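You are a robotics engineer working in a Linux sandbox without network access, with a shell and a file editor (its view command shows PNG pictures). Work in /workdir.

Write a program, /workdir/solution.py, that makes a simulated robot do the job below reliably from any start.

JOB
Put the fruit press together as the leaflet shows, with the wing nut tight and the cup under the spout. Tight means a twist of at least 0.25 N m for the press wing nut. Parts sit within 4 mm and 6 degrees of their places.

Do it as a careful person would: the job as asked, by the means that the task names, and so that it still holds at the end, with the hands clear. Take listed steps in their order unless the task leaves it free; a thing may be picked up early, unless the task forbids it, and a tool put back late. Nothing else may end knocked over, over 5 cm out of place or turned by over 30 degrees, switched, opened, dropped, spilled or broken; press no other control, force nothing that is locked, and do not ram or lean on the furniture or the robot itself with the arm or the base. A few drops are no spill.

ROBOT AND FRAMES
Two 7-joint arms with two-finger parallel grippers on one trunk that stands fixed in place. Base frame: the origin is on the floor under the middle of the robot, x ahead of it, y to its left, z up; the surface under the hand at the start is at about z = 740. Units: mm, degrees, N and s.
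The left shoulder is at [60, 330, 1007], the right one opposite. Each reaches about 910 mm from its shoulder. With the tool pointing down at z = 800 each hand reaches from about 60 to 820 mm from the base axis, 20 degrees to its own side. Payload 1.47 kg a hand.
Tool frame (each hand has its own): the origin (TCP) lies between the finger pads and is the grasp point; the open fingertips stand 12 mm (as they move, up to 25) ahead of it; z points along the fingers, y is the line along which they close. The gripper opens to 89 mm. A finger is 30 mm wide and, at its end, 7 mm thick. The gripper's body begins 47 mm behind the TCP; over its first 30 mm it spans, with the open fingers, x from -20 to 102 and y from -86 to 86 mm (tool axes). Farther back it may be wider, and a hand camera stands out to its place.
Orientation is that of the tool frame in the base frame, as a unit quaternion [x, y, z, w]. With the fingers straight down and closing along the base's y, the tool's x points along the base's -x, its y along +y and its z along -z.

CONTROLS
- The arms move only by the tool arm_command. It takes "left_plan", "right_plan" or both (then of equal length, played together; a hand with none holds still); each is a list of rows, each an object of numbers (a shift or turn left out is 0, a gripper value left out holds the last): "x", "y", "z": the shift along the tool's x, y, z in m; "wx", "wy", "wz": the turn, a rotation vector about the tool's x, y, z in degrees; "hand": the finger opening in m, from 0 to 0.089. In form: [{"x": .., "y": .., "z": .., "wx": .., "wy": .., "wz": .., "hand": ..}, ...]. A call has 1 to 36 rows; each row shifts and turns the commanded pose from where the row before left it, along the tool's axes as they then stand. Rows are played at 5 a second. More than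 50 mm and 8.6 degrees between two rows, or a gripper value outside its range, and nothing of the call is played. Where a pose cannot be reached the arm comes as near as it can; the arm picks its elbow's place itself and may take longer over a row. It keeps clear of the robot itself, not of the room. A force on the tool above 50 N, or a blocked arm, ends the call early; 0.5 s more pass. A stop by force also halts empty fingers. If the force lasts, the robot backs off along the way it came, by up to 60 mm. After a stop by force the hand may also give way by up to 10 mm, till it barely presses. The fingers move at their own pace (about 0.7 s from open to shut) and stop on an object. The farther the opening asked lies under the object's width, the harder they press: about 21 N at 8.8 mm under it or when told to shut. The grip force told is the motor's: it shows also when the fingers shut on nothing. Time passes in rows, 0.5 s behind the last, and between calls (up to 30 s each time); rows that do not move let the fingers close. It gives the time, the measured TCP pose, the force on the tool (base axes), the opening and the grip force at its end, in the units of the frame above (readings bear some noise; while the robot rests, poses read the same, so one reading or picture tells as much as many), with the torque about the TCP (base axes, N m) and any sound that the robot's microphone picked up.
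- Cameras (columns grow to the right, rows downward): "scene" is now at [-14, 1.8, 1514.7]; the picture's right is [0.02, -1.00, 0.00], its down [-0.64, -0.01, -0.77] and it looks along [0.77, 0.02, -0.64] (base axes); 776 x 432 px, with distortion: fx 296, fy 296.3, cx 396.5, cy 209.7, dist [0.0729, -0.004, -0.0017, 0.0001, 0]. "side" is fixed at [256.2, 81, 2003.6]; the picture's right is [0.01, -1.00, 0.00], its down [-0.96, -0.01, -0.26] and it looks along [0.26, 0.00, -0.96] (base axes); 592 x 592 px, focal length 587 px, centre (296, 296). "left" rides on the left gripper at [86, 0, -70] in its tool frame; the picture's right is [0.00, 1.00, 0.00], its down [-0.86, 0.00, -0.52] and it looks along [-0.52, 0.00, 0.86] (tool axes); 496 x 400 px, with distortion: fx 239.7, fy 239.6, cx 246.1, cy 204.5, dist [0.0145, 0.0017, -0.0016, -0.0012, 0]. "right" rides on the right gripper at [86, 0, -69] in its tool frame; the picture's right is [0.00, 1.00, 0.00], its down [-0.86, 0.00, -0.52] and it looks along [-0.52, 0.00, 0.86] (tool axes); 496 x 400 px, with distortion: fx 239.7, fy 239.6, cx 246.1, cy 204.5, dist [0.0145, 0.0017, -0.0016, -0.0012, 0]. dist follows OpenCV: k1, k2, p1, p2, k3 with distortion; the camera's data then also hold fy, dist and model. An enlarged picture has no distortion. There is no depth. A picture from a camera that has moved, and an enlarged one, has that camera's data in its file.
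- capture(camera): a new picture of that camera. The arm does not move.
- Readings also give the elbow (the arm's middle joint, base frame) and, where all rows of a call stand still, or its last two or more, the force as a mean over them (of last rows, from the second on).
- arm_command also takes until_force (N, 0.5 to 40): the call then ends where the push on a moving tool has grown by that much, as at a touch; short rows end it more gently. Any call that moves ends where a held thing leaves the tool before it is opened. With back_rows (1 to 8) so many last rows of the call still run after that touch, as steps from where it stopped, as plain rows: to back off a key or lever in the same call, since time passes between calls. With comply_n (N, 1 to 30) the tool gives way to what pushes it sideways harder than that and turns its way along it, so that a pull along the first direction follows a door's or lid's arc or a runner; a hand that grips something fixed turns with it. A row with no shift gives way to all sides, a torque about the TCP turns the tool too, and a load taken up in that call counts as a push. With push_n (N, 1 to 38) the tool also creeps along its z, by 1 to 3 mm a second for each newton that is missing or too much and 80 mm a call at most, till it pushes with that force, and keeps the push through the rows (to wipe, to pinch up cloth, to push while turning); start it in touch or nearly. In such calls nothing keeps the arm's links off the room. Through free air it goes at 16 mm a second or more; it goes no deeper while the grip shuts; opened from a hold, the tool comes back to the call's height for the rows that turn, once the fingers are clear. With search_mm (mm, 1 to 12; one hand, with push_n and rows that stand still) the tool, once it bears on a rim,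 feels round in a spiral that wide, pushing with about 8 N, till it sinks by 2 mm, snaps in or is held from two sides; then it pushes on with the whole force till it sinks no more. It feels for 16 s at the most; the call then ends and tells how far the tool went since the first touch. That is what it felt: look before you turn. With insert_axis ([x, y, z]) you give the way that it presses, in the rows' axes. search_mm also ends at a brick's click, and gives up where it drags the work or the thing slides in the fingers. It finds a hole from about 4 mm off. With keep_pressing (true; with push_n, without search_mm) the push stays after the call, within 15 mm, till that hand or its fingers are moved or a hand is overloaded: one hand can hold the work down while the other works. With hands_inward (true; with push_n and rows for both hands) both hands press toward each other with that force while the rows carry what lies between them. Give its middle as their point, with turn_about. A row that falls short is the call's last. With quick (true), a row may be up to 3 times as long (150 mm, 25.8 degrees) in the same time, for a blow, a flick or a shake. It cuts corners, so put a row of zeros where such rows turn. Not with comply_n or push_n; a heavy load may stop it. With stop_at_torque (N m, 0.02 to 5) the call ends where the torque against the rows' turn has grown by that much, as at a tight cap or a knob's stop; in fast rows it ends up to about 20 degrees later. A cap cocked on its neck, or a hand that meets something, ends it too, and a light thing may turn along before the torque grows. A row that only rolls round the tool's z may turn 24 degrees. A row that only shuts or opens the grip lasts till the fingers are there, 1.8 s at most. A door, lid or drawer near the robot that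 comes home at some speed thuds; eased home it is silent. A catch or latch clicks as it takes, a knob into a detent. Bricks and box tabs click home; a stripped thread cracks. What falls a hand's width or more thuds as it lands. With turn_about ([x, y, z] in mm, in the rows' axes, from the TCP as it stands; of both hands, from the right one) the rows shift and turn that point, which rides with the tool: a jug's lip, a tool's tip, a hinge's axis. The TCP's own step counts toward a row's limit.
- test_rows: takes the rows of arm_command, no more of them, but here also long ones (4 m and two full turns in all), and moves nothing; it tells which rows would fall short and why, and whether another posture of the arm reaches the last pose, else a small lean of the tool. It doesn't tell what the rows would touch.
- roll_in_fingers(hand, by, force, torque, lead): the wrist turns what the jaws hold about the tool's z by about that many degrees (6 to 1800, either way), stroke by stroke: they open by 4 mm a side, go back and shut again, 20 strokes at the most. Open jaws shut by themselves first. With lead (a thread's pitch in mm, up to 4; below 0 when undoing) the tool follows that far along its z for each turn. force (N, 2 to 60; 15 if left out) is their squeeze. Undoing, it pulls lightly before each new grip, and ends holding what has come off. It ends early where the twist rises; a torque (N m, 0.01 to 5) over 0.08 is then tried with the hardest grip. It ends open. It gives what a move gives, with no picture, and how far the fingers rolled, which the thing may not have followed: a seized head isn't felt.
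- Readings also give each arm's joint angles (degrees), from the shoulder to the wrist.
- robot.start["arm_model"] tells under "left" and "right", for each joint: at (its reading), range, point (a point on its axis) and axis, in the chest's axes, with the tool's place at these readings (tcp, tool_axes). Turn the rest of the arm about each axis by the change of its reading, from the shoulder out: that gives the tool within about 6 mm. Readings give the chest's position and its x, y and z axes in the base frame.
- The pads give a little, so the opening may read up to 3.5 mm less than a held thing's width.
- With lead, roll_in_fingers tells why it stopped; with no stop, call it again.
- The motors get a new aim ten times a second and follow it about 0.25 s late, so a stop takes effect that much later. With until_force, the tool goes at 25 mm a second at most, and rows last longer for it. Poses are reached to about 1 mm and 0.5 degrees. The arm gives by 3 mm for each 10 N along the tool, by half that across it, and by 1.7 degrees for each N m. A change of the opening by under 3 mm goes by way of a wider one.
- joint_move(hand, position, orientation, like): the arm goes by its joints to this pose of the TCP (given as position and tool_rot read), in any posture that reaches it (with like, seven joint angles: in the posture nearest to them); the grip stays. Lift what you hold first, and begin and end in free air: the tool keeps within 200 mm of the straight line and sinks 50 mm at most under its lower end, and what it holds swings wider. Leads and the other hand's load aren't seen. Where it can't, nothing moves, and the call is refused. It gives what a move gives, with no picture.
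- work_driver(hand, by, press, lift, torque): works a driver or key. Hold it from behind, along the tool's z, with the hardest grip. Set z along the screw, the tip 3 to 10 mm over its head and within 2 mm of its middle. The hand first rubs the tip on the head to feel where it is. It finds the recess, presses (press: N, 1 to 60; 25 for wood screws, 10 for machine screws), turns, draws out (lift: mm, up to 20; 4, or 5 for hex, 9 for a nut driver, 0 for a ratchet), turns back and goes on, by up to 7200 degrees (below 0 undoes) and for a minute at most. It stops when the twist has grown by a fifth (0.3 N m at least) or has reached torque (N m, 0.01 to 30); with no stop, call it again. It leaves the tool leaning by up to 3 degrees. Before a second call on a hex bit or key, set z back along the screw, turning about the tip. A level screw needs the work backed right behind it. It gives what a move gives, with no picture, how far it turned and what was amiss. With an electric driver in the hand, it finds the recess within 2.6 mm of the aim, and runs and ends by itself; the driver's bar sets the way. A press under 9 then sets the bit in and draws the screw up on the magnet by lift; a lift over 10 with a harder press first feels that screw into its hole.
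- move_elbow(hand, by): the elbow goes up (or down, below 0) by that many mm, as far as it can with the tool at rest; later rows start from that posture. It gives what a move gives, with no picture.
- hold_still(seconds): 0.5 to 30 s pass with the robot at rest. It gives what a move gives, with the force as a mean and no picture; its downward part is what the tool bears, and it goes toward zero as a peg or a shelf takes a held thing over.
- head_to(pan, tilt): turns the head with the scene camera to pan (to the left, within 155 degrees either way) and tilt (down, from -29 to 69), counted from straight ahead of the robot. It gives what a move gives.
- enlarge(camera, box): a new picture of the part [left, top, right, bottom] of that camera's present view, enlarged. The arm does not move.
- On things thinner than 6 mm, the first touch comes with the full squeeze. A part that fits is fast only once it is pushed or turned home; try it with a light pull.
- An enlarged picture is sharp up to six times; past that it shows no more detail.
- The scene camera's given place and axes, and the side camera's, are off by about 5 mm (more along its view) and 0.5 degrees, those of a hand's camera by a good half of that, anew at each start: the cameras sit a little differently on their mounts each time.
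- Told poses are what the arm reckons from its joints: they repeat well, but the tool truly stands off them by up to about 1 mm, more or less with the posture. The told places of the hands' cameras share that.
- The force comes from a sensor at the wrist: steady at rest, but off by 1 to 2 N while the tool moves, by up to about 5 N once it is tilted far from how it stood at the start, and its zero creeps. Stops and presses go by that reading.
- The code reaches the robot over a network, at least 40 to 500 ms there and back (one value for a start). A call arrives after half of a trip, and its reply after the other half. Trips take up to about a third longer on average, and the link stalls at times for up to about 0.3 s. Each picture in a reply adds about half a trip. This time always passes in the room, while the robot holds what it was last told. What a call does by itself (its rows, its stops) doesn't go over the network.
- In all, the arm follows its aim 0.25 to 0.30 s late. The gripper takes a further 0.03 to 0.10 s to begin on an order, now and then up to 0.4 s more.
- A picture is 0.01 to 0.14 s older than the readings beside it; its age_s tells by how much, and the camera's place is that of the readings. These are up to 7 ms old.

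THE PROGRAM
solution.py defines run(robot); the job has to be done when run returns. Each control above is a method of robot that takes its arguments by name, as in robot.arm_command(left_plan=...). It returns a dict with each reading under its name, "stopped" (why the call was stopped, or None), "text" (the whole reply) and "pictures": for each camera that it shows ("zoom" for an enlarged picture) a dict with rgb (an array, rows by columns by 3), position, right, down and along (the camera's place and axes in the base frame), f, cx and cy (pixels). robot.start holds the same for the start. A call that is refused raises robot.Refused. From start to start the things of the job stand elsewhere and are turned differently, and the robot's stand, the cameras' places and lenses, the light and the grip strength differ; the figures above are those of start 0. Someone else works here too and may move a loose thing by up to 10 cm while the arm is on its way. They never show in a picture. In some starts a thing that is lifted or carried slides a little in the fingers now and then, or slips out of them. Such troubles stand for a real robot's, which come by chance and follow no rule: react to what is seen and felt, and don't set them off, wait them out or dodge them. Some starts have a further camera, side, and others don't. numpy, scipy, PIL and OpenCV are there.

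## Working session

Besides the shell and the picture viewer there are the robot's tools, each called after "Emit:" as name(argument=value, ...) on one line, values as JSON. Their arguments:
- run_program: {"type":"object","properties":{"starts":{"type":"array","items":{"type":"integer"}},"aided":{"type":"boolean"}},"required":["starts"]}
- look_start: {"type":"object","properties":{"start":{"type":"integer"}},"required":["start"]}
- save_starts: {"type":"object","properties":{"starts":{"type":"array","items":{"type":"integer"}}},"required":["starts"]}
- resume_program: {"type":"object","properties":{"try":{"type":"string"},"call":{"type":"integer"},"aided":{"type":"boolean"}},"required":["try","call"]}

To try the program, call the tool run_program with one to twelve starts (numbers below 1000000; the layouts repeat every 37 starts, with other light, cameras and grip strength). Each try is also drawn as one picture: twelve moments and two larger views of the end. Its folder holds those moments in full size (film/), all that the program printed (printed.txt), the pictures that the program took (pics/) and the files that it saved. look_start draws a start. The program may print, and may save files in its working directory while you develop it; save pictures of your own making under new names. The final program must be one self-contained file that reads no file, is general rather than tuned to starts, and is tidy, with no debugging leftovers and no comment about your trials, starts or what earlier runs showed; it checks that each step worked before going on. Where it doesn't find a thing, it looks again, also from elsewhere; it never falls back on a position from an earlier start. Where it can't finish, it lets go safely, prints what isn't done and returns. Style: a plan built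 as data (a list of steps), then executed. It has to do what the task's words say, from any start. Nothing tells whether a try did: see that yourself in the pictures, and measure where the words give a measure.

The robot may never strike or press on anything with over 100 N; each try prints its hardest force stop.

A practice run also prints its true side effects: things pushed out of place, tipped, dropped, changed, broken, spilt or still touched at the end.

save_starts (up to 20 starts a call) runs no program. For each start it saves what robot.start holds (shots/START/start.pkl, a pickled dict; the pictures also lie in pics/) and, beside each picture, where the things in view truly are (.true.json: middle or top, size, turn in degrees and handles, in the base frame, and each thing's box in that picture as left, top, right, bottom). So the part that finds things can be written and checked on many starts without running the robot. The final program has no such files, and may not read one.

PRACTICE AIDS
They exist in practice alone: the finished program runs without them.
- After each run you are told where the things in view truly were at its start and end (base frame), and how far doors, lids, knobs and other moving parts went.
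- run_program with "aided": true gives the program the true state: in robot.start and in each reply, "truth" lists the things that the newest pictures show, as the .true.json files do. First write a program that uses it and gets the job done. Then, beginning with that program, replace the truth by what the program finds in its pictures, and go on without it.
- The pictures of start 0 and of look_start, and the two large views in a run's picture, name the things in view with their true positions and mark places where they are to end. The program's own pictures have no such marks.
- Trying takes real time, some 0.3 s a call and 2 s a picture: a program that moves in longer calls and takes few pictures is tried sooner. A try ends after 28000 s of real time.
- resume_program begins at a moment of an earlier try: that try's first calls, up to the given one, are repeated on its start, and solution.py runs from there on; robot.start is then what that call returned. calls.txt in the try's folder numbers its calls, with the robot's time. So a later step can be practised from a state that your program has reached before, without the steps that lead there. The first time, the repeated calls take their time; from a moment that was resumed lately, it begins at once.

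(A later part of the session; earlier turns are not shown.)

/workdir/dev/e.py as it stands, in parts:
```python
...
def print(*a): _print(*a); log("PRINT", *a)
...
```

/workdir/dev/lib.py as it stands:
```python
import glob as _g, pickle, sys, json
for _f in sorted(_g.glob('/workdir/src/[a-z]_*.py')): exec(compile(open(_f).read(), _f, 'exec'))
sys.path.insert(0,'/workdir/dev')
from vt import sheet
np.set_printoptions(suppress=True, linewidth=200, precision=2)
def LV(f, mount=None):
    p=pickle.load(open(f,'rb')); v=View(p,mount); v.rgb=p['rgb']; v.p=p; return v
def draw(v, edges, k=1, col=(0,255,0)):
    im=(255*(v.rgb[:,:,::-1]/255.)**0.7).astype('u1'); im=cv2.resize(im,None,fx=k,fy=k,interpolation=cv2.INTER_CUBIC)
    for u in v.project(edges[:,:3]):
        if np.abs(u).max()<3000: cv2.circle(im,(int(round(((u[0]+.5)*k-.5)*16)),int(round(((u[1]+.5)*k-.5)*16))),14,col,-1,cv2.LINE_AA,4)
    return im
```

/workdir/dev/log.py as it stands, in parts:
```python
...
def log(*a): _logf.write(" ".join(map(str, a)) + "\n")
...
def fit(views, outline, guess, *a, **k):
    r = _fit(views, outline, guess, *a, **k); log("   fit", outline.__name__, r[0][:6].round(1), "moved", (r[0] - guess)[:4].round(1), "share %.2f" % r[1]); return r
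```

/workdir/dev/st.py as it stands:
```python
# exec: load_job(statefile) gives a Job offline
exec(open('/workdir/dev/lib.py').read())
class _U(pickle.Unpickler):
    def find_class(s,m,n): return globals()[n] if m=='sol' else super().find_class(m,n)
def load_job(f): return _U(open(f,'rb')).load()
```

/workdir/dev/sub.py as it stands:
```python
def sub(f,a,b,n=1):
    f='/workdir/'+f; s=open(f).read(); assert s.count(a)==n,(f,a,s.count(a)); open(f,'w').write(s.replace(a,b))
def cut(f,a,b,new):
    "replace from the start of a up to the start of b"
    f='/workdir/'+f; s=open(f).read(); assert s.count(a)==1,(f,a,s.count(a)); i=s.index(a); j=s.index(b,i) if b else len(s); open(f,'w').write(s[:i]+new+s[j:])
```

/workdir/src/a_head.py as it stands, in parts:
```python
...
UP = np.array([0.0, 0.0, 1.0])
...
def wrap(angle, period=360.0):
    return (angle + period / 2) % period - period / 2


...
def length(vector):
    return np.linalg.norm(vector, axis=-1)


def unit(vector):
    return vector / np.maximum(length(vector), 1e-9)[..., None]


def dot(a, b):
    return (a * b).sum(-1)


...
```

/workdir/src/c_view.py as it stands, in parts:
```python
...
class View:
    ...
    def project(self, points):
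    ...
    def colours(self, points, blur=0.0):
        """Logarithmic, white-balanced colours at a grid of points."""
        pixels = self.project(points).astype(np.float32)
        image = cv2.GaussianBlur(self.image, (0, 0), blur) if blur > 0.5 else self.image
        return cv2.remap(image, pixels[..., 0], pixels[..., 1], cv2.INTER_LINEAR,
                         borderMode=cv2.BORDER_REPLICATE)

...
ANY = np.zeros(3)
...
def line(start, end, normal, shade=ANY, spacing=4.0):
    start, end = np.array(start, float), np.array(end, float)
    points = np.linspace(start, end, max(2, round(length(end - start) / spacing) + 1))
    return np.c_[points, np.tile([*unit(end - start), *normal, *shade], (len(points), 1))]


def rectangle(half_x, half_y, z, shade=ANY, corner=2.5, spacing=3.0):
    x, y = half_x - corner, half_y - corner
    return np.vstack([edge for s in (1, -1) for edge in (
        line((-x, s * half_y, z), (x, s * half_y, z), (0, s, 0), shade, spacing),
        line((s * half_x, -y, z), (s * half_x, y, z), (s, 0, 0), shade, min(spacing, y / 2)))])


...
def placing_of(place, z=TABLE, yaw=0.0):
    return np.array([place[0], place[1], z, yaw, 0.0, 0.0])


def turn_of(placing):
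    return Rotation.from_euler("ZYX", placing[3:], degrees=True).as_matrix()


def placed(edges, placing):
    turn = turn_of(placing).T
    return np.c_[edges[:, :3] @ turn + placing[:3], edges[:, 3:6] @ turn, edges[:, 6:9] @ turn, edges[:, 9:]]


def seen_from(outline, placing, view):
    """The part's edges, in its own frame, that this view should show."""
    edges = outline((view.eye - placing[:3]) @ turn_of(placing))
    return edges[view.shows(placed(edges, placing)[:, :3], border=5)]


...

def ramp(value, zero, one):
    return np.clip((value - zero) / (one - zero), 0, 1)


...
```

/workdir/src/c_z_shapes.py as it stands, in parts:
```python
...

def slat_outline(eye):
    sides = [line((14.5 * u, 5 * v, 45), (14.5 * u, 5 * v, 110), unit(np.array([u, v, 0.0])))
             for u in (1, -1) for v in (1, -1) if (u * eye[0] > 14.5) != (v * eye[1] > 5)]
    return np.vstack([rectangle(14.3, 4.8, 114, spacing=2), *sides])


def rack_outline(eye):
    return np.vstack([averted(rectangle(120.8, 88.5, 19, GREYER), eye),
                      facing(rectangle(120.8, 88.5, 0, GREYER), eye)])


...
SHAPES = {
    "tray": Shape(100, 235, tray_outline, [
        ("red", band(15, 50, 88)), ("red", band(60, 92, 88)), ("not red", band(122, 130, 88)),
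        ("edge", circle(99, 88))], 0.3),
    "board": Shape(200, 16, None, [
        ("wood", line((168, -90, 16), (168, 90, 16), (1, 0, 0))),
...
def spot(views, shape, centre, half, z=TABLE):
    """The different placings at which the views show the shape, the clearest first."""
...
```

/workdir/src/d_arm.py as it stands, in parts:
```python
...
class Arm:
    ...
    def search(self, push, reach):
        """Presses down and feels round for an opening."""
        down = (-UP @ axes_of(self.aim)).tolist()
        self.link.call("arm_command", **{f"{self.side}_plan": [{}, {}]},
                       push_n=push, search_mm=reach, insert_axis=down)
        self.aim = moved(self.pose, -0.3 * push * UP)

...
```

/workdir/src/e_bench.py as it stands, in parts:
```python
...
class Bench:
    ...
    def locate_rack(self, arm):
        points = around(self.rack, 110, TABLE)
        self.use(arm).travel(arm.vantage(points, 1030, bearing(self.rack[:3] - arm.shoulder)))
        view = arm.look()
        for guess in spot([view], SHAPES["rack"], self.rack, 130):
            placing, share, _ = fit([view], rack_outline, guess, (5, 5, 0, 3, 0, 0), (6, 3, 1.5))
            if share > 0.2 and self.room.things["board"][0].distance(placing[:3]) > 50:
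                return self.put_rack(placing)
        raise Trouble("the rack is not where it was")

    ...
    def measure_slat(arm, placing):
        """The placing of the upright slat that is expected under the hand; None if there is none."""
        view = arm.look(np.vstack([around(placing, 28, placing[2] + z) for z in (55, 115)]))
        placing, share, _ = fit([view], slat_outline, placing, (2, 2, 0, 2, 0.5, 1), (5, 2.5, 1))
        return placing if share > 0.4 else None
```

View /workdir/tmp/s.png

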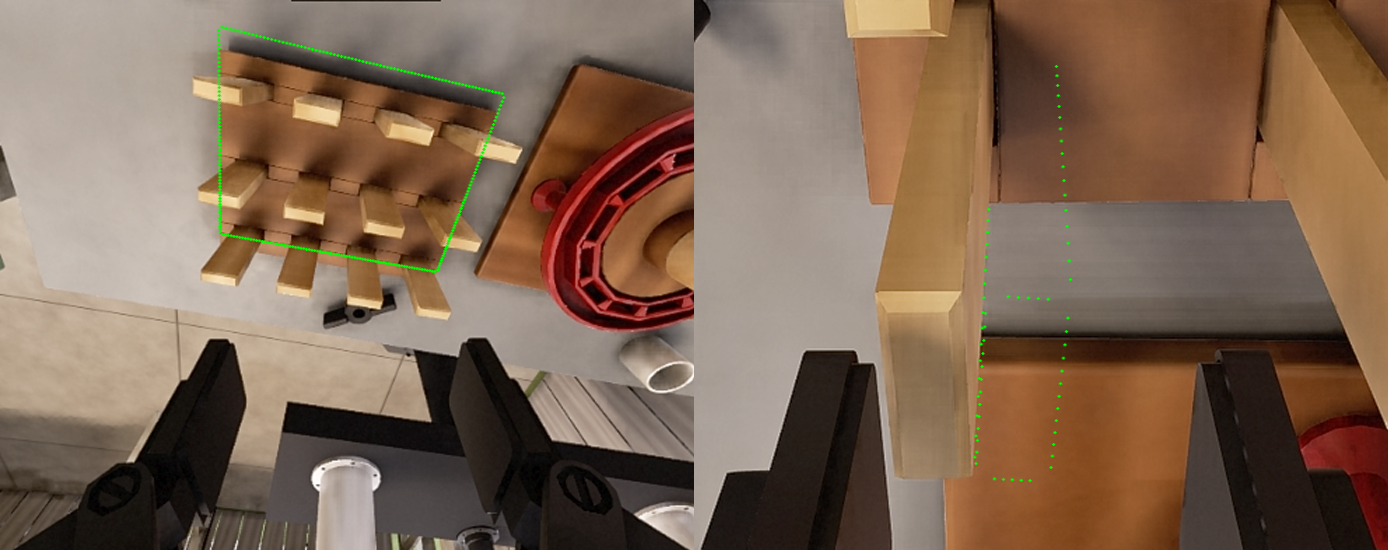

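```bash
cd /workdir && ls runs; for r in 020_start0 020_start9; do grep -B1 "fit slat\|fit rack" runs/$r/log.txt | grep -v "^--" | sed -e "s/{'camera': '\([a-z]*\)'.*/\1/" -e 's/  */ /g' | paste - - | cut -c1-130; done
```

```text
002_start0
003_start19
004_start19
005_start19
006_start19
007_start1
007_start2
007_start4
007_start7
008_start3
009_start3
010_start1
011_start1
012_start1
013_start1
014_start1
015_start1
016_start1
017_start1
018_start1
019_start0
019_start9
020_start0
020_start9
 #97 capture left	 fit rack_outline [600.6 445.1 740. 91. 0. 0. ] moved [ 2.7 -0.6 0. 1. ] share 0.33
 #99 enlarge left	 fit slat_outline [534.2 352.9 746. 86.3 -0.1 -0.2] moved [-1.9 -1. 0. -4.7] share 0.49
 #109 enlarge left	 fit slat_outline [618.4 98.6 816. 359.5 0.3 -0.1] moved [ 0.1 0.3 0. -0.1] share 1.00
 #111 enlarge left	 fit slat_outline [535.9 413.9 746. 88. -0. -0.3] moved [ 0.8 0. 0. -3. ] share 0.43
 #121 enlarge left	 fit slat_outline [653.7 108. 816. 389.1 -0.7 -0.2] moved [ 0.3 0.5 0. -0.5] share 0.99
 #123 enlarge left	 fit slat_outline [534.9 474. 746. 94.8 -0. 0.4] moved [0.9 0. 0. 3.8] share 0.39
 #125 capture left	 fit rack_outline [590. 443.8 740. 91.8 0. 0. ] moved [ 0.2 0.2 0. -1.2] share 0.52
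 #127 enlarge left	 fit slat_outline [523. 471.5 746. 91.3 0.3 -0.1] moved [-0.1 -0.3 0. -0.5] share 0.89
 #137 enlarge left	 fit slat_outline [679.2 132.4 816. 419.6 0.3 -0.1] moved [-0. -0.5 0. 0. ] share 0.99
 #139 enlarge left	 fit slat_outline [521. 531. 746. 91.6 0.4 -0.1] moved [-0.2 -0.7 0. -0.2] share 0.94
 #149 enlarge left	 fit slat_outline [689.1 167.3 816. 449.6 0.5 -0. ] moved [ 0.3 -0.5 0. 0. ] share 0.80
 #151 enlarge left	 fit slat_outline [593.5 353.4 746. 92. 0.3 -0.1] moved [ 0.7 -0.5 0. 0.2] share 1.00
 #161 enlarge left	 fit slat_outline [679.1 203.4 816. 482. -0.4 0. ] moved [-0.6 0.5 0. 2.4] share 0.67
 #163 enlarge left	 fit slat_outline [591.3 413.5 746. 91.8 0.4 -0.1] moved [ 0.4 -0.4 0. 0.1] share 1.00
 #173 enlarge left	 fit slat_outline [654.5 229.3 816. 509.6 0. 0. ] moved [0.2 0.6 0. 0. ] share 0.74
 #175 enlarge left	 fit slat_outline [589.4 473.3 746. 92. 0.3 -0.1] moved [ 0.4 -0.5 0. 0.2] share 0.99
 #188 enlarge left	 fit slat_outline [586.4 533.5 746. 89.3 0.3 -0.1] moved [-0.7 -0.3 0. -2.5] share 0.83
 #213 enlarge left	 fit slat_outline [587.4 534.5 746. 92.7 0.3 -0. ] moved [ 2.2 3.8 0. -0.3] share 0.59
 #230 enlarge left	 fit slat_outline [587.4 532.5 746. 91.4 0.1 -0.4] moved [ 2.2 1.8 0. -1.6] share 0.64
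 #91 capture left	 fit rack_outline [698. 299.8 740. 83.4 0. 0. ] moved [-1.3 -1. 0. -0.6] share 0.38
 #96 enlarge right	 fit slat_outline [622. 219.5 746. 83.5 0.2 -0.1] moved [0. 1.5 0. 0.1] share 0.86
 #106 enlarge right	 fit slat_outline [722.3 -52.1 816. 405. -0.1 -0.1] moved [-1.1 -1.5 0. -0. ] share 0.89
 #111 enlarge left	 fit slat_outline [628.7 277.8 746. 83.5 0.3 -0.1] moved [-0.2 0.1 0. 0.1] share 0.93
 #121 enlarge left	 fit slat_outline [604.6 15.8 816. 255.1 -0.2 0.2] moved [-0.9 -0.7 0. 0.1] share 0.93
 #123 enlarge left	 fit slat_outline [635.3 337.2 746. 83.5 0.4 -0. ] moved [-0.6 0. 0. 0.1] share 0.94
 #133 enlarge left	 fit slat_outline [605.9 -21.3 816. 285. -0.6 0.2] moved [ 0.4 -1.5 0. 0.1] share 0.93
 #135 enlarge left	 fit slat_outline [642.1 398. 746. 83.3 -0.1 -0. ] moved [-0.7 1.2 0. -0.1] share 0.97
 #145 enlarge left	 fit slat_outline [623.4 -51.7 816. 315. 0. 0.1] moved [-0.3 -0.5 0. 0. ] share 0.99
 #147 enlarge left	 fit slat_outline [694.3 270.9 746. 83.8 -0.1 -0. ] moved [-0.2 0.9 0. 0.5] share 0.96
 #157 enlarge left	 fit slat_outline [655.3 -69.9 816. 345. -0.4 0. ] moved [ 0.3 -0.6 0. -0. ] share 1.00
 #159 enlarge left	 fit slat_outline [686.5 211.3 746. 83.4 0.1 -0.2] moved [-1.1 0.9 0. 0. ] share 0.87
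 #169 enlarge left	 fit slat_outline [689.2 -69.1 816. 377.3 -0.4 -0. ] moved [-2. 0.2 0. 2.3] share 0.66
 #172 enlarge left	 fit slat_outline [700.9 330. 746. 83.3 0.3 0. ] moved [-0.5 0.4 0. -0. ] share 1.00
 #185 enlarge right	 fit slat_outline [622.8 218.3 746. -96.3 0.1 -0. ] moved [0.8 0.3 0. 0.3] share 0.83
 #201 enlarge left	 fit slat_outline [707.7 389.7 746. 83.6 0.2 -0. ] moved [-0.7 0.5 0. 0.2] share 0.99
 #214 enlarge right	 fit slat_outline [622.6 217.4 746. -96.5 0. -0. ] moved [ 0.6 -0.7 0. 0.1] share 1.00
```

```bash
cd /workdir && python3 - <<'P'
exec(open('/workdir/dev/st.py').read())
ims=[]
for run,n,pl,st in (('020_start0',213,[587.4,534.5,746,92.7,.3,0],109),('020_start0',230,[587.4,532.5,746,91.4,.1,-.4],109),('020_start0',161,[679.1,203.4,816,482,-.4,0],109),('020_start9',169,[689.2,-69.1,816,377.3,-.4,0],None)):
    import glob
    j=load_job(sorted(glob.glob(f'runs/{run}/state_1*.pkl'))[0]); m=j.bench.arms[0].mount
    v=LV(f'runs/{run}/p{n}.pkl',m); pl=np.array(pl,float); ims.append(cv2.resize(draw(v,placed(seen_from(slat_outline,pl,v),pl),1),(400,322)))
cv2.imwrite('tmp/s.png',np.hstack(ims))
P
```

```text
(no output)
```

View /workdir/tmp/s.png

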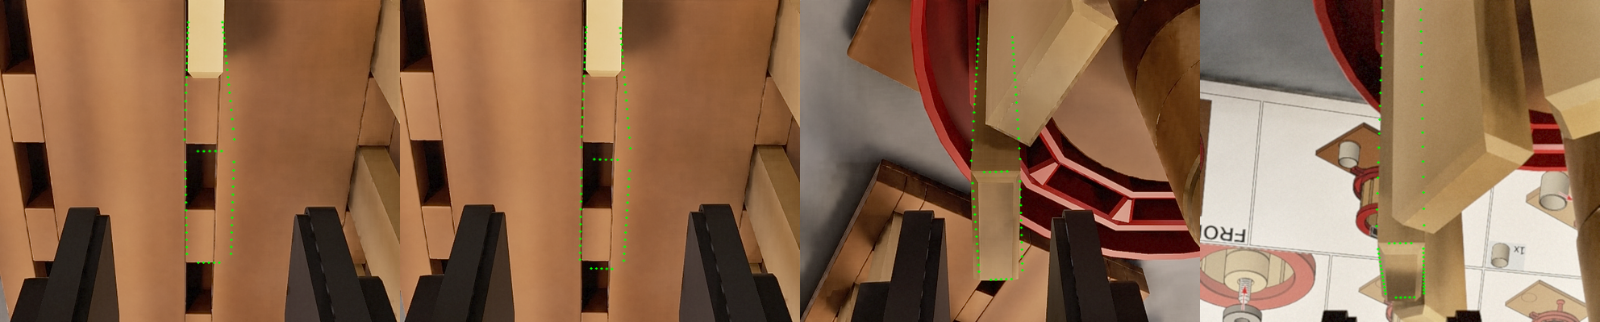

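```bash
cd /workdir && cat > tmp/t1.py <<'P'
exec(open('/workdir/dev/st.py').read())
import re,glob,time
rng=np.random.default_rng(0)
for run in ('020_start0','020_start9'):
    j=load_job(sorted(glob.glob(f'runs/{run}/state_1*.pkl'))[0]); L=open(f'runs/{run}/log.txt').read().split('\n')
    for a,b in zip(L,L[1:]):
        if 'fit slat' in b:
            n=int(re.search(r'#(\d+)',a).group(1)); m=j.bench.arms['right' in a].mount
            pl=np.array(re.search(r'\[(.*?)\]',b).group(1).split(),float)
            v=LV(f'runs/{run}/p{n:03d}.pkl',m)
            tr=min((t for t in v.p['truth'] if 'slat' in t['name']),key=lambda t:length(np.array(t['centre'][:2])-pl[:2]))
            ok=length(np.array(tr['centre'][:2])-pl[:2])<16
            g=placing_of(tr['centre'],pl[2],pl[3]+wrap(tr['yaw']-pl[3],180)) if ok else pl
            p,s,_=fit([v],slat_outline,g,(2,2,0,2,.5,1),(5,2.5,1))
            pts=placed(np.vstack([line((-11,y,115),(11,y,115),(0,1,0)) for y in (-2,0,2)]),p)[:,:3]
            c=v.colours(pts[None])[0]; w=c[:,0]-c[:,2]; r=c[:,0]-c[:,1]
            # side
            pts=placed(np.vstack([line((x,0,95),(x,0,112),(0,1,0),spacing=2) for x in [14.5*np.sign(((v.eye-p[:3])@turn_of(p))[0])]]),p)[:,:3]
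            c2=v.colours(pts[None])[0]; w2=c2[:,0]-c2[:,2]; r2=c2[:,0]-c2[:,1]
            top=lambda e: rectangle(14.3,4.8,114,spacing=2)
            s2=fit([v],top,p,(.5,.5,0,.5,0,0),(1,))[1]
            print(run[4:],n,ok,'share %.2f top %.2f warm %.2f hue %.2f light %.2f | %.2f %.2f'%(s,s2,np.median(w),np.median(r/np.maximum(w,.1)),c.mean(),np.median(w2),np.median(r2/np.maximum(w2,.1))))
P
python3 tmp/t1.py
```

```text
start0 99 True share 0.96 top 0.92 warm 0.44 hue 0.37 light 4.54 | 0.80 0.34
start0 109 True share 0.96 top 1.00 warm 0.53 hue 0.38 light 4.64 | 0.77 0.37
start0 111 True share 0.96 top 1.00 warm 0.42 hue 0.36 light 4.55 | 0.63 0.33
start0 121 True share 0.94 top 0.97 warm 0.48 hue 0.38 light 4.50 | 0.75 0.37
start0 123 True share 0.81 top 0.69 warm 0.42 hue 0.38 light 4.51 | 0.89 0.35
start0 127 True share 0.93 top 1.00 warm 0.46 hue 0.38 light 4.81 | 0.89 0.35
start0 137 True share 0.99 top 1.00 warm 0.40 hue 0.40 light 4.14 | 0.98 0.38
start0 139 True share 0.84 top 0.86 warm 0.42 hue 0.38 light 4.72 | 0.80 0.32
start0 149 True share 0.76 top 0.86 warm 0.60 hue 0.36 light 4.18 | 0.77 0.36
start0 151 True share 0.99 top 1.00 warm 0.53 hue 0.39 light 4.61 | 0.97 0.34
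start0 161 True share 0.69 top 0.78 warm 0.54 hue 0.39 light 4.59 | 0.90 0.38
start0 163 True share 1.00 top 1.00 warm 0.48 hue 0.39 light 4.49 | 0.73 0.34
start0 173 True share 0.73 top 0.86 warm 0.50 hue 0.39 light 4.71 | 0.77 0.38
start0 175 True share 0.99 top 1.00 warm 0.48 hue 0.34 light 4.62 | 0.69 0.32
start0 188 True share 0.83 top 0.69 warm 0.51 hue 0.34 light 4.61 | 0.59 0.28
start0 213 False share 0.61 top 0.56 warm 0.75 hue 0.46 light 4.05 | 0.76 0.45
start0 230 False share 0.60 top 0.58 warm 0.75 hue 0.46 light 4.20 | 0.76 0.46
start9 96 True share 0.86 top 0.69 warm 0.56 hue 0.37 light 4.84 | 0.65 0.41
start9 106 True share 0.89 top 0.81 warm 0.59 hue 0.37 light 4.62 | 0.55 0.37
start9 111 True share 0.93 top 1.00 warm 0.50 hue 0.38 light 4.87 | 0.72 0.33
start9 121 True share 0.93 top 1.00 warm 0.60 hue 0.35 light 4.63 | 0.57 0.42
start9 123 True share 0.86 top 1.00 warm 0.53 hue 0.38 light 4.87 | 0.89 0.35
start9 133 True share 0.91 top 0.86 warm 0.53 hue 0.38 light 4.73 | 0.75 0.38
start9 135 True share 0.97 top 0.97 warm 0.54 hue 0.38 light 4.82 | 0.79 0.32
start9 145 True share 0.99 top 0.97 warm 0.50 hue 0.31 light 4.83 | 0.82 0.39
start9 147 True share 0.97 top 1.00 warm 0.60 hue 0.33 light 4.63 | 0.61 0.33
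start9 157 True share 1.00 top 1.00 warm 0.76 hue 0.34 light 4.67 | 0.61 0.43
start9 159 True share 0.89 top 0.86 warm 0.68 hue 0.38 light 4.65 | 0.72 0.42
start9 169 True share 0.66 top 0.78 warm 0.64 hue 0.40 light 4.42 | 0.57 0.38
start9 172 True share 1.00 top 1.00 warm 0.46 hue 0.33 light 4.67 | 0.56 0.29
start9 185 True share 0.83 top 0.72 warm 0.77 hue 0.36 light 4.45 | 0.65 0.33
start9 201 True share 0.99 top 1.00 warm 0.48 hue 0.36 light 4.68 | 0.53 0.29
start9 214 True share 1.00 top 1.00 warm 0.75 hue 0.36 light 4.55 | 0.57 0.31
```

```bash
cd /workdir && python3 - <<'P'
exec(open('dev/sub.py').read())
sub('src/c_view.py','''def ramp(value, zero, one):''','''def best_fit(view, outline, guess, freedom, spans, step):
    """The best of the fits that start at the guess and at a step to each side of it."""
    best = guess, 0.0
    for shift in sorted(itertools.product((0, step, -step), repeat=2), key=lambda s: math.hypot(*s)):
        start = guess + np.r_[turn_of(guess) @ [*shift, 0], 0, 0, 0]
        best = max(best, fit([view], outline, start, freedom, spans)[:2], key=lambda result: result[1])
        if best[1] > 0.8:
            break
    return best


def ramp(value, zero, one):''')
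P
cat > tmp/t2.py <<'P'
exec(open('/workdir/dev/st.py').read())
import re,glob,time
rng=np.random.default_rng(0)
for run in ('020_start0','020_start9'):
    j=load_job(sorted(glob.glob(f'runs/{run}/state_1*.pkl'))[0]); L=open(f'runs/{run}/log.txt').read().split('\n')
    for a,b in zip(L,L[1:]):
        if 'fit slat' in b or 'fit rack' in b:
            n=int(re.search(r'#(\d+)',a).group(1)); m=j.bench.arms['right' in a].mount
            pl=np.array(re.search(r'\[(.*?)\]',b).group(1).split(),float)
            v=LV(f'runs/{run}/p{n:03d}.pkl',m); out=[]; t0=time.time()
            if 'rack' in b:
                print([s[:4].round(1) for s in spot([v],SHAPES['rack'],pl,130)])
                for k in range(6):
                    p,s=best_fit(v,rack_outline,pl+np.r_[rng.uniform(-14,14,2),0,rng.uniform(-3,3),0,0],(5,5,0,3,0,0),(6,3,1.5),10); print('  ',p[:4].round(1),round(s,2))
                continue
            tr=min((t for t in v.p['truth'] if 'slat' in t['name']),key=lambda t:length(np.array(t['centre'][:2])-pl[:2]))
            if length(np.array(tr['centre'][:2])-pl[:2])>16 or pl[2]>800: continue
            g=placing_of(tr['centre'],pl[2],pl[3]+wrap(tr['yaw']-pl[3],180))
            for k in range(6):
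                p,s=best_fit(v,slat_outline,g+np.r_[rng.uniform(-11,11,2),0,rng.uniform(-3,3),0,0],(2,2,0,2,.5,1),(5,2.5,1),8)
                e=(p[:3]+turn_of(p)@(105*UP)-105*UP-g[:3])@turn_of(g)
                out.append('%4.1f %4.1f %4.1f s%.2f'%(e[0],e[1],p[3]-g[3],s))
            print(run[4:],n,' | '.join(out),'%.1fs'%((time.time()-t0)/6))
P
python3 tmp/t2.py
```

```text
[array([596.1, 446.8, 740. ,  90. ])]
   [587.6 444.8 740.   91. ] 0.49
   [587.6 444.9 740.   91. ] 0.49
   [587.6 444.8 740.   91. ] 0.49
   [612.8 445.3 740.   91. ] 0.33
   [612.8 445.3 740.   91. ] 0.33
   [587.6 444.8 740.   91. ] 0.48
start0 99 -0.6 -0.9  0.2 s0.96 | -0.4 -0.9  0.1 s0.97 | -0.6 -0.8  0.3 s0.96 | -0.4 -0.9  0.1 s0.97 |  5.2 -1.9 -2.0 s0.66 | -0.5 -0.9  0.1 s0.97 0.1s
start0 111 -0.2 -0.5  0.0 s0.97 | -3.0  0.8 -2.6 s0.73 | -2.9 -0.2  1.0 s0.91 | -3.0 -0.2  1.1 s0.91 | -0.2 -0.5  0.0 s0.96 | -0.1 -0.5 -0.0 s0.96 0.2s
start0 123 -0.3 -2.3  5.1 s0.80 | -0.3  0.2 -5.0 s0.73 | -0.3  0.3 -5.2 s0.71 | -0.5 -1.0  0.1 s0.83 | -0.2 -1.0 -0.1 s0.86 | -0.5 -0.4  0.1 s0.79 0.2s
[array([588.6, 445.5, 740. ,  93. ])]
   [589.9 443.8 740.   91.8] 0.52
   [589.9 443.8 740.   91.8] 0.54
   [590.  443.8 740.   91.8] 0.52
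   [589.9 443.8 740.   91.8] 0.53
   [589.9 443.8 740.   91.8] 0.53
   [590.  443.8 740.   91.8] 0.52
start0 127  0.2 -0.8 -0.8 s0.89 |  3.4 -1.0  0.3 s0.86 |  4.4 -1.0  0.2 s0.83 |  0.1 -0.8 -0.8 s0.87 |  0.1 -0.8 -0.8 s0.89 |  0.0 -0.8 -0.4 s0.97 0.1s
start0 139 -0.4 -0.7 -0.9 s0.87 | -0.2 -0.2 -3.1 s0.84 | -7.6  0.1 -0.7 s0.56 | -0.4 -0.2 -2.9 s0.84 | -0.4 -1.2  2.2 s0.90 | -2.7 -0.8 -0.6 s0.86 0.1s
start0 151 -3.5 -0.2 -0.3 s0.93 | -0.9 -0.4  0.5 s0.94 | -1.0 -0.3 -0.0 s1.00 |  2.4 -0.2 -0.0 s0.86 | -1.1 -0.4  0.5 s0.94 |  2.6 -0.2 -0.1 s0.84 0.0s
start0 163 -0.8 -1.0 -0.3 s1.00 | -0.9 -1.1 -0.1 s1.00 | -0.9 -1.0 -0.3 s1.00 | -3.5 -1.0  0.1 s0.99 | -0.8 -1.1 -0.0 s1.00 | -0.9 -1.1 -0.2 s1.00 0.1s
start0 175 -1.0 -1.2  0.1 s0.97 | -1.2 -1.2  0.2 s0.99 | -1.1 -1.1 -0.1 s0.99 | -1.2 -1.1 -0.0 s0.99 |  1.4 -1.1 -0.1 s0.84 | -1.1 -1.2  0.2 s0.97 0.1s
start0 188 -1.1 -0.2 -2.8 s0.87 |  0.1 -1.0  0.8 s0.84 | -0.8 -0.2 -2.7 s0.84 | -0.8 -0.6 -0.9 s0.80 | -0.9 -1.0  1.1 s0.94 | -1.0 -1.0  0.9 s0.96 0.1s
[array([696.6, 298.4, 740. ,  84. ])]
   [698.  299.8 740.   83.4] 0.38
   [698.  299.8 740.   83.4] 0.38
   [698.  299.8 740.   83.4] 0.38
   [698.  299.8 740.   83.4] 0.37
   [698.  299.8 740.   83.4] 0.37
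   [698.  299.8 740.   83.4] 0.37
start9 96  3.7 -0.6  0.7 s0.94 |  2.4 -0.7 -0.9 s0.91 | -0.8 -0.7  0.8 s0.77 |  2.4 -0.7 -0.9 s0.91 |  2.3 -0.7 -0.8 s0.93 |  3.7 -0.6  0.7 s0.94 0.1s
start9 111  0.4 -0.6  0.3 s0.94 |  0.4 -0.6  0.6 s0.91 |  0.4 -0.6  0.5 s0.94 |  0.4 -0.6  0.4 s0.93 |  0.4 -0.6  0.4 s0.94 |  0.4 -0.6  0.4 s0.93 0.1s
start9 123  0.1 -0.4  0.5 s0.94 |  0.1  0.3 -2.3 s0.79 |  2.1 -0.4  0.7 s0.81 | -0.0 -0.4  0.5 s0.94 | -0.0 -0.3 -0.1 s0.86 | -0.1  0.2 -2.2 s0.79 0.2s
start9 135  0.7  0.8 -2.7 s0.83 |  0.7  0.1  0.5 s0.96 |  0.7  0.1  0.4 s0.97 |  0.7  0.1  0.4 s0.97 |  0.7  0.1  0.4 s0.97 |  0.8  0.1 -0.1 s0.91 0.1s
start9 147 -0.2 -0.3  0.8 s0.97 | -0.2 -0.3  0.5 s1.00 | -0.2 -0.3  0.4 s1.00 | -0.2 -0.4  1.0 s0.91 | -0.2 -0.3  0.4 s1.00 | -0.2 -0.4  1.1 s0.90 0.0s
start9 159  0.3  1.0  2.1 s0.81 | -4.1  0.9  0.7 s0.82 |  0.5  0.9  0.5 s0.87 |  0.4  0.9  0.5 s0.84 | -0.7  0.9  0.5 s0.84 |  0.7  0.3 -2.9 s0.67 0.1s
start9 172  0.6 -0.8 -0.4 s0.93 |  0.6 -0.9  0.3 s1.00 |  0.8 -0.9  0.3 s1.00 |  0.7 -0.9  0.4 s1.00 |  0.8 -0.9  0.1 s1.00 |  0.6 -1.0  0.4 s1.00 0.1s
start9 185  0.8  0.9  0.8 s0.83 | -2.3 -9.0  0.2 s0.86 |  0.8  0.9  1.0 s0.83 | -2.3 -9.0  0.2 s0.86 | -2.6 -9.0  0.2 s0.86 |  0.8  0.7 -0.5 s0.90 0.1s
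start9 201  0.4 -0.7  0.5 s0.91 |  0.2 -0.0 -2.5 s0.87 |  0.3 -0.7  0.7 s0.97 |  0.2 -0.7  0.5 s0.99 |  1.7 -0.7  0.6 s0.84 |  0.2 -0.7  0.4 s0.99 0.1s
start9 214  0.6  0.8 -0.7 s1.00 | -5.2 -9.0 -1.9 s0.83 |  0.6  0.8 -0.6 s1.00 | -2.1  0.7 -0.5 s0.81 | -2.1  0.7 -0.7 s0.81 |  0.6  0.8 -0.7 s1.00 0.1s
```

```bash
cd /workdir && cat > tmp/t3.py <<'P'
exec(open('/workdir/dev/st.py').read())
import re,glob,time
D=[]
for run in ('020_start0','020_start9'):
    j=load_job(sorted(glob.glob(f'runs/{run}/state_1*.pkl'))[0]); L=open(f'runs/{run}/log.txt').read().split('\n')
    for a,b in zip(L,L[1:]):
        if 'fit slat' in b:
            n=int(re.search(r'#(\d+)',a).group(1)); m=j.bench.arms['right' in a].mount
            pl=np.array(re.search(r'\[(.*?)\]',b).group(1).split(),float)
            v=LV(f'runs/{run}/p{n:03d}.pkl',m)
            tr=min((t for t in v.p['truth'] if 'slat' in t['name']),key=lambda t:length(np.array(t['centre'][:2])-pl[:2]))
            if length(np.array(tr['centre'][:2])-pl[:2])>16: continue
            g=placing_of(tr['centre'],pl[2],pl[3]+wrap(tr['yaw']-pl[3],180))
            g=fit([v],slat_outline,g,(1,1,0,.5,.3,.3),(2,1,1))[0]
            D.append((run[4:],n,v,g))
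if __name__=='__main__':
    ims=[]
    for name,n,v,g in D[::3][:10]:
        xs,ys=np.meshgrid(np.arange(-20,20,.1),np.arange(-9,9,.1),indexing='ij')
        P=np.stack([xs,ys,0*xs+115],-1)@turn_of(g).T+g[:3]; px=v.project(P).astype('f4')
        im=cv2.remap((255*(v.rgb[:,:,::-1]/255.)**.8).astype('u1'),px[...,0],px[...,1],cv2.INTER_CUBIC)
        for x in (-14.5,-12.5,12.5,14.5): cv2.line(im,(0,int((x+20)*10)),(15,int((x+20)*10)),(0,255,0))
        for y in (-5,-3,3,5): cv2.line(im,(int((y+9)*10),0),(int((y+9)*10),25),(0,255,0))
        ims.append(im[:,:178] if 1 else im)
    cv2.imwrite('tmp/s.png',np.hstack(ims[:8]))
P
python3 tmp/t3.py
```

```text
(no output)
```

View /workdir/tmp/s.png

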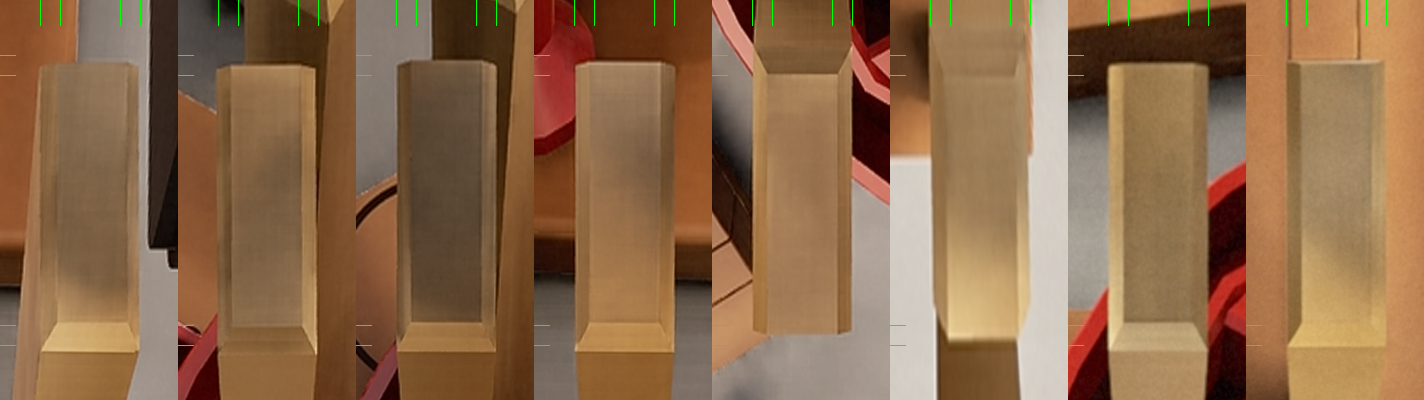

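```bash
cd /workdir && cat > tmp/t4.py <<'P'
__name__='x'; exec(open('/workdir/tmp/t3.py').read())
def mk(sp_short,inner=True):
  def o(eye):
    sides = [line((14.5 * u, 5 * v, 60), (14.5 * u, 5 * v, 110), unit(np.array([u, v, 0.0])),spacing=5)
             for u in (1, -1) for v in (1, -1) if (u * eye[0] > 14.5) != (v * eye[1] > 5)]
    def rect(x,y,z): return np.vstack([e for s in (1,-1) for e in (line((2-x,s*y,z),(x-2,s*y,z),(0,s,0),ANY,2.5),line((s*x,1.5-y,z),(s*x,y-1.5,z),(s,0,0),ANY,sp_short))])
    outer=rect(14.5,5,113.5); outer=outer[dot(outer[:,6:9]+UP,unit(eye-outer[:,:3]))>0.25]
    return np.vstack([outer,rect(13,3.5,115),*sides])
  return o
def bf(v,o,guess,free,spans,offs):
    R=[fit([v],o,guess+np.r_[turn_of(guess)@[a,b,0],0,0,0],free,spans)[:2] for a,b in offs]
    return max(R,key=lambda r:r[1])
G3=list(itertools.product((0,8,-8),repeat=2)); G5=list(itertools.product((0,3,-3,6,-6,9,-9),(0,6,-6)))
for label,o,free,spans,offs in (('old',slat_outline,(2,2,0,2,.5,1),(5,2.5,1),G3),('new',mk(.6),(2,2,0,1,.5,.5),(4,2,1,.6),G3),('new5',mk(.6),(2,2,0,1,.5,.5),(3,1.5,.7),G5),('new5b',mk(.6),(2,2,0,.7,.3,.3),(2,1,.6),list(itertools.product((0,2.5,-2.5,5,-5,7.5,-7.5),(0,2.5,-2.5,5,-5,7.5,-7.5))))):
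    rng=np.random.default_rng(0); E=[]; t0=time.time()
    for name,n,v,g in D:
        for k in range(2):
            p,s=bf(v,o,g+np.r_[rng.uniform(-7,7,2),0,rng.uniform(-1.5,1.5),0,0]-[0,0,0,0,g[4],g[5]],free,spans,offs)
            e=(p[:3]+turn_of(p)@(105*UP)-turn_of(g)@(105*UP)-g[:3])@turn_of(g); E.append([e[0],e[1],p[3]-g[3],s])
    E=np.array(E); print(label,'mean',E.mean(0),'sd',E.std(0),'max',np.abs(E).max(0),'min share %.2f'%E[:,3].min(),'n>1.5:',(np.abs(E[:,:3])>1.5).sum(0),'%.1fs'%((time.time()-t0)/len(E)))
P
python3 tmp/t4.py
```

```text
old mean [ 0.05 -0.02  0.21  0.9 ] sd [2.25 2.77 1.33 0.1 ] max [12.42 12.35  5.4   1.  ] min share 0.66 n>1.5: [16  5 10] 0.2s
new mean [-0.65  0.44  0.09  0.87] sd [1.62 1.88 0.63 0.11] max [ 8.69 10.24  4.23  1.  ] min share 0.44 n>1.5: [15  5  1] 0.3s
new5 mean [-0.39  0.02  0.23  0.9 ] sd [0.73 0.53 0.92 0.1 ] max [2.16 1.59 4.54 1.  ] min share 0.53 n>1.5: [5 4 4] 0.6s
new5b mean [-0.42 -0.01  0.04  0.93] sd [0.62 0.1  0.23 0.06] max [1.95 0.43 0.88 1.  ] min share 0.78 n>1.5: [4 0 0] 1.3s
```

```bash
cd /workdir && python3 - <<'P'
exec(open('dev/sub.py').read())
cut('src/c_view.py','def best_fit(','def ramp(','''def best_fit(view, outline, guess, freedom, spans, shifts):
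    """The placing and share of the best of the fits that start on a grid round the guess."""
    starts = [guess + np.r_[turn_of(guess) @ [x, y, 0], 0, 0, 0] for x in shifts for y in shifts]
    return max((fit([view], outline, start, freedom, spans)[:2] for start in starts), key=lambda found: found[1])


''')
sub('src/c_view.py','''def rectangle(half_x, half_y, z, shade=ANY, corner=2.5, spacing=3.0):
    x, y = half_x - corner, half_y - corner''','''def rectangle(half_x, half_y, z, shade=ANY, corner=2.5, spacing=3.0):
    x, y = half_x - corner, half_y - corner''')
sub('src/c_view.py','min(spacing, y / 2)))])','min(spacing, y / 4)))])')
cut('src/c_z_shapes.py','def slat_outline','def rack_outline','''def slat_outline(eye):
    sides = [line((14.5 * u, 5 * v, 60), (14.5 * u, 5 * v, 110), unit(np.array([u, v, 0.0])), spacing=5)
             for u in (1, -1) for v in (1, -1) if (u * eye[0] > 14.5) != (v * eye[1] > 5)]
    chamfer = rectangle(14.5, 5, 113.5, corner=1.5, spacing=2.5)
    chamfer = chamfer[dot(chamfer[:, 6:9] + UP, unit(eye - chamfer[:, :3])) > 0.25]
    return np.vstack([rectangle(13, 3.5, 115, corner=1.5, spacing=2.5), chamfer, *sides])


''')
sub('src/e_bench.py','''            placing, share, _ = fit([view], rack_outline, guess, (5, 5, 0, 3, 0, 0), (6, 3, 1.5))
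''','''            placing, share = best_fit(view, rack_outline, guess, (5, 5, 0, 3, 0, 0), (5, 3, 1.5), range(-16, 17, 8))
''')
sub('src/e_bench.py','''        placing, share, _ = fit([view], slat_outline, placing, (2, 2, 0, 2, 0.5, 1), (5, 2.5, 1))
        return placing if share > 0.4 else None''','''        placing, share = best_fit(view, slat_outline, placing, (2, 2, 0, 0.7, 0.3, 0.3), (2, 1, 0.6),
                                  np.linspace(-7.5, 7.5, 7))
        return placing if share > 0.6 else None''')
P
grep -n "rectangle(" src/*.py | cut -c1-140
cat > tmp/t5.py <<'P'
__name__='x'; exec(open('/workdir/tmp/t3.py').read())
rng=np.random.default_rng(0); E=[]
bf=lambda v,g: best_fit(v,slat_outline,g,(2,2,0,.7,.3,.3),(2,1,.6),np.linspace(-7.5,7.5,7))
for name,n,v,g in D:
    tr=min((t for t in v.p['truth'] if 'slat' in t['name']),key=lambda t:length(np.array(t['centre'][:2])-g[:2]))
    g=placing_of(tr['centre'],g[2],g[3]+wrap(tr['yaw']-g[3],180))
    p,s=bf(v,g+np.r_[rng.uniform(-7,7,2),0,rng.uniform(-1.5,1.5),0,0])
    e=(p[:3]+turn_of(p)@(105*UP)-105*UP-g[:3])@turn_of(g); sg=np.sign(((v.eye-g[:3])@turn_of(g))[0]); E.append([e[0]*sg,e[1]*sg,p[3]-g[3],s])
E=np.array(E); print(E.mean(0),E.std(0),np.abs(E).max(0),np.sort(E[:,3])[:6])
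j=load_job('runs/020_start0/state_109.pkl'); m=j.bench.arms[0].mount
for n in (213,230): print(bf(LV(f'runs/020_start0/p{n}.pkl',m),placing_of((586,533),746,92)))
for n in (97,125): print(best_fit(LV(f'runs/020_start0/p{n:03d}.pkl',m),rack_outline,placing_of((598,446),740,90),(5,5,0,3,0,0),(5,3,1.5),range(-16,17,8)))
P
python3 tmp/t5.py
```

```text
src/c_view.py:88:def rectangle(half_x, half_y, z, shade=ANY, corner=2.5, spacing=3.0):
src/c_z_shapes.py:55:            edges.append(seen(placed(rectangle(15, 4.3, z, LIGHTER), placing_of((30 * end, 0), 0)), eye))
src/c_z_shapes.py:63:    chamfer = rectangle(14.5, 5, 113.5, corner=1.5, spacing=2.5)
src/c_z_shapes.py:65:    return np.vstack([rectangle(13, 3.5, 115, corner=1.5, spacing=2.5), chamfer, *sides])
src/c_z_shapes.py:69:    return np.vstack([averted(rectangle(120.8, 88.5, 19, GREYER), eye),
src/c_z_shapes.py:70:                      facing(rectangle(120.8, 88.5, 0, GREYER), eye)])
src/c_z_shapes.py:103:        ("not wood", placed(rectangle(152, 115, 16), BOARD_CENTRE)),
src/c_z_shapes.py:104:        ("edge", placed(rectangle(142.5, 105, 16), BOARD_CENTRE))], 0.05, range(0, 360, 2)),
src/c_z_shapes.py:123:        ("not dark", rectangle(58, 36, 24)), ("edge", NUT_PLAN)], 0.45, range(0, 180, 10)),
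src/c_z_shapes.py:126:        ("wood", np.vstack([rectangle(110, 78, 19), rectangle(60, 40, 19)])),
src/c_z_shapes.py:127:        ("not wood", rectangle(138, 106, 19)), ("edge", rectangle(121, 88.5, 19))],
src/f_job.py:77:    rims = [rectangle(*shape.half, z, corner=0, spacing=8) if any(shape.half) else circle(shape.radius, z)[::2]
[-0.41 -0.56  0.05  0.94] [0.84 0.47 0.34 0.06] [1.81 1.18 0.57 1.  ] [0.8  0.82 0.84 0.86 0.88 0.88]
(array([586.73, 525.19, 746.  ,  91.74,   0.01,  -0.16]), np.float64(0.5384615384615384))
(array([586.38, 526.58, 746.  ,  91.2 ,  -0.29,  -0.31]), np.float64(0.5164835164835165))
(array([587.6 , 444.84, 740.  ,  91.02,   0.  ,   0.  ]), np.float64(0.48188405797101447))
(array([589.94, 443.83, 740.  ,  91.79,   0.  ,   0.  ]), np.float64(0.5217391304347826))
```

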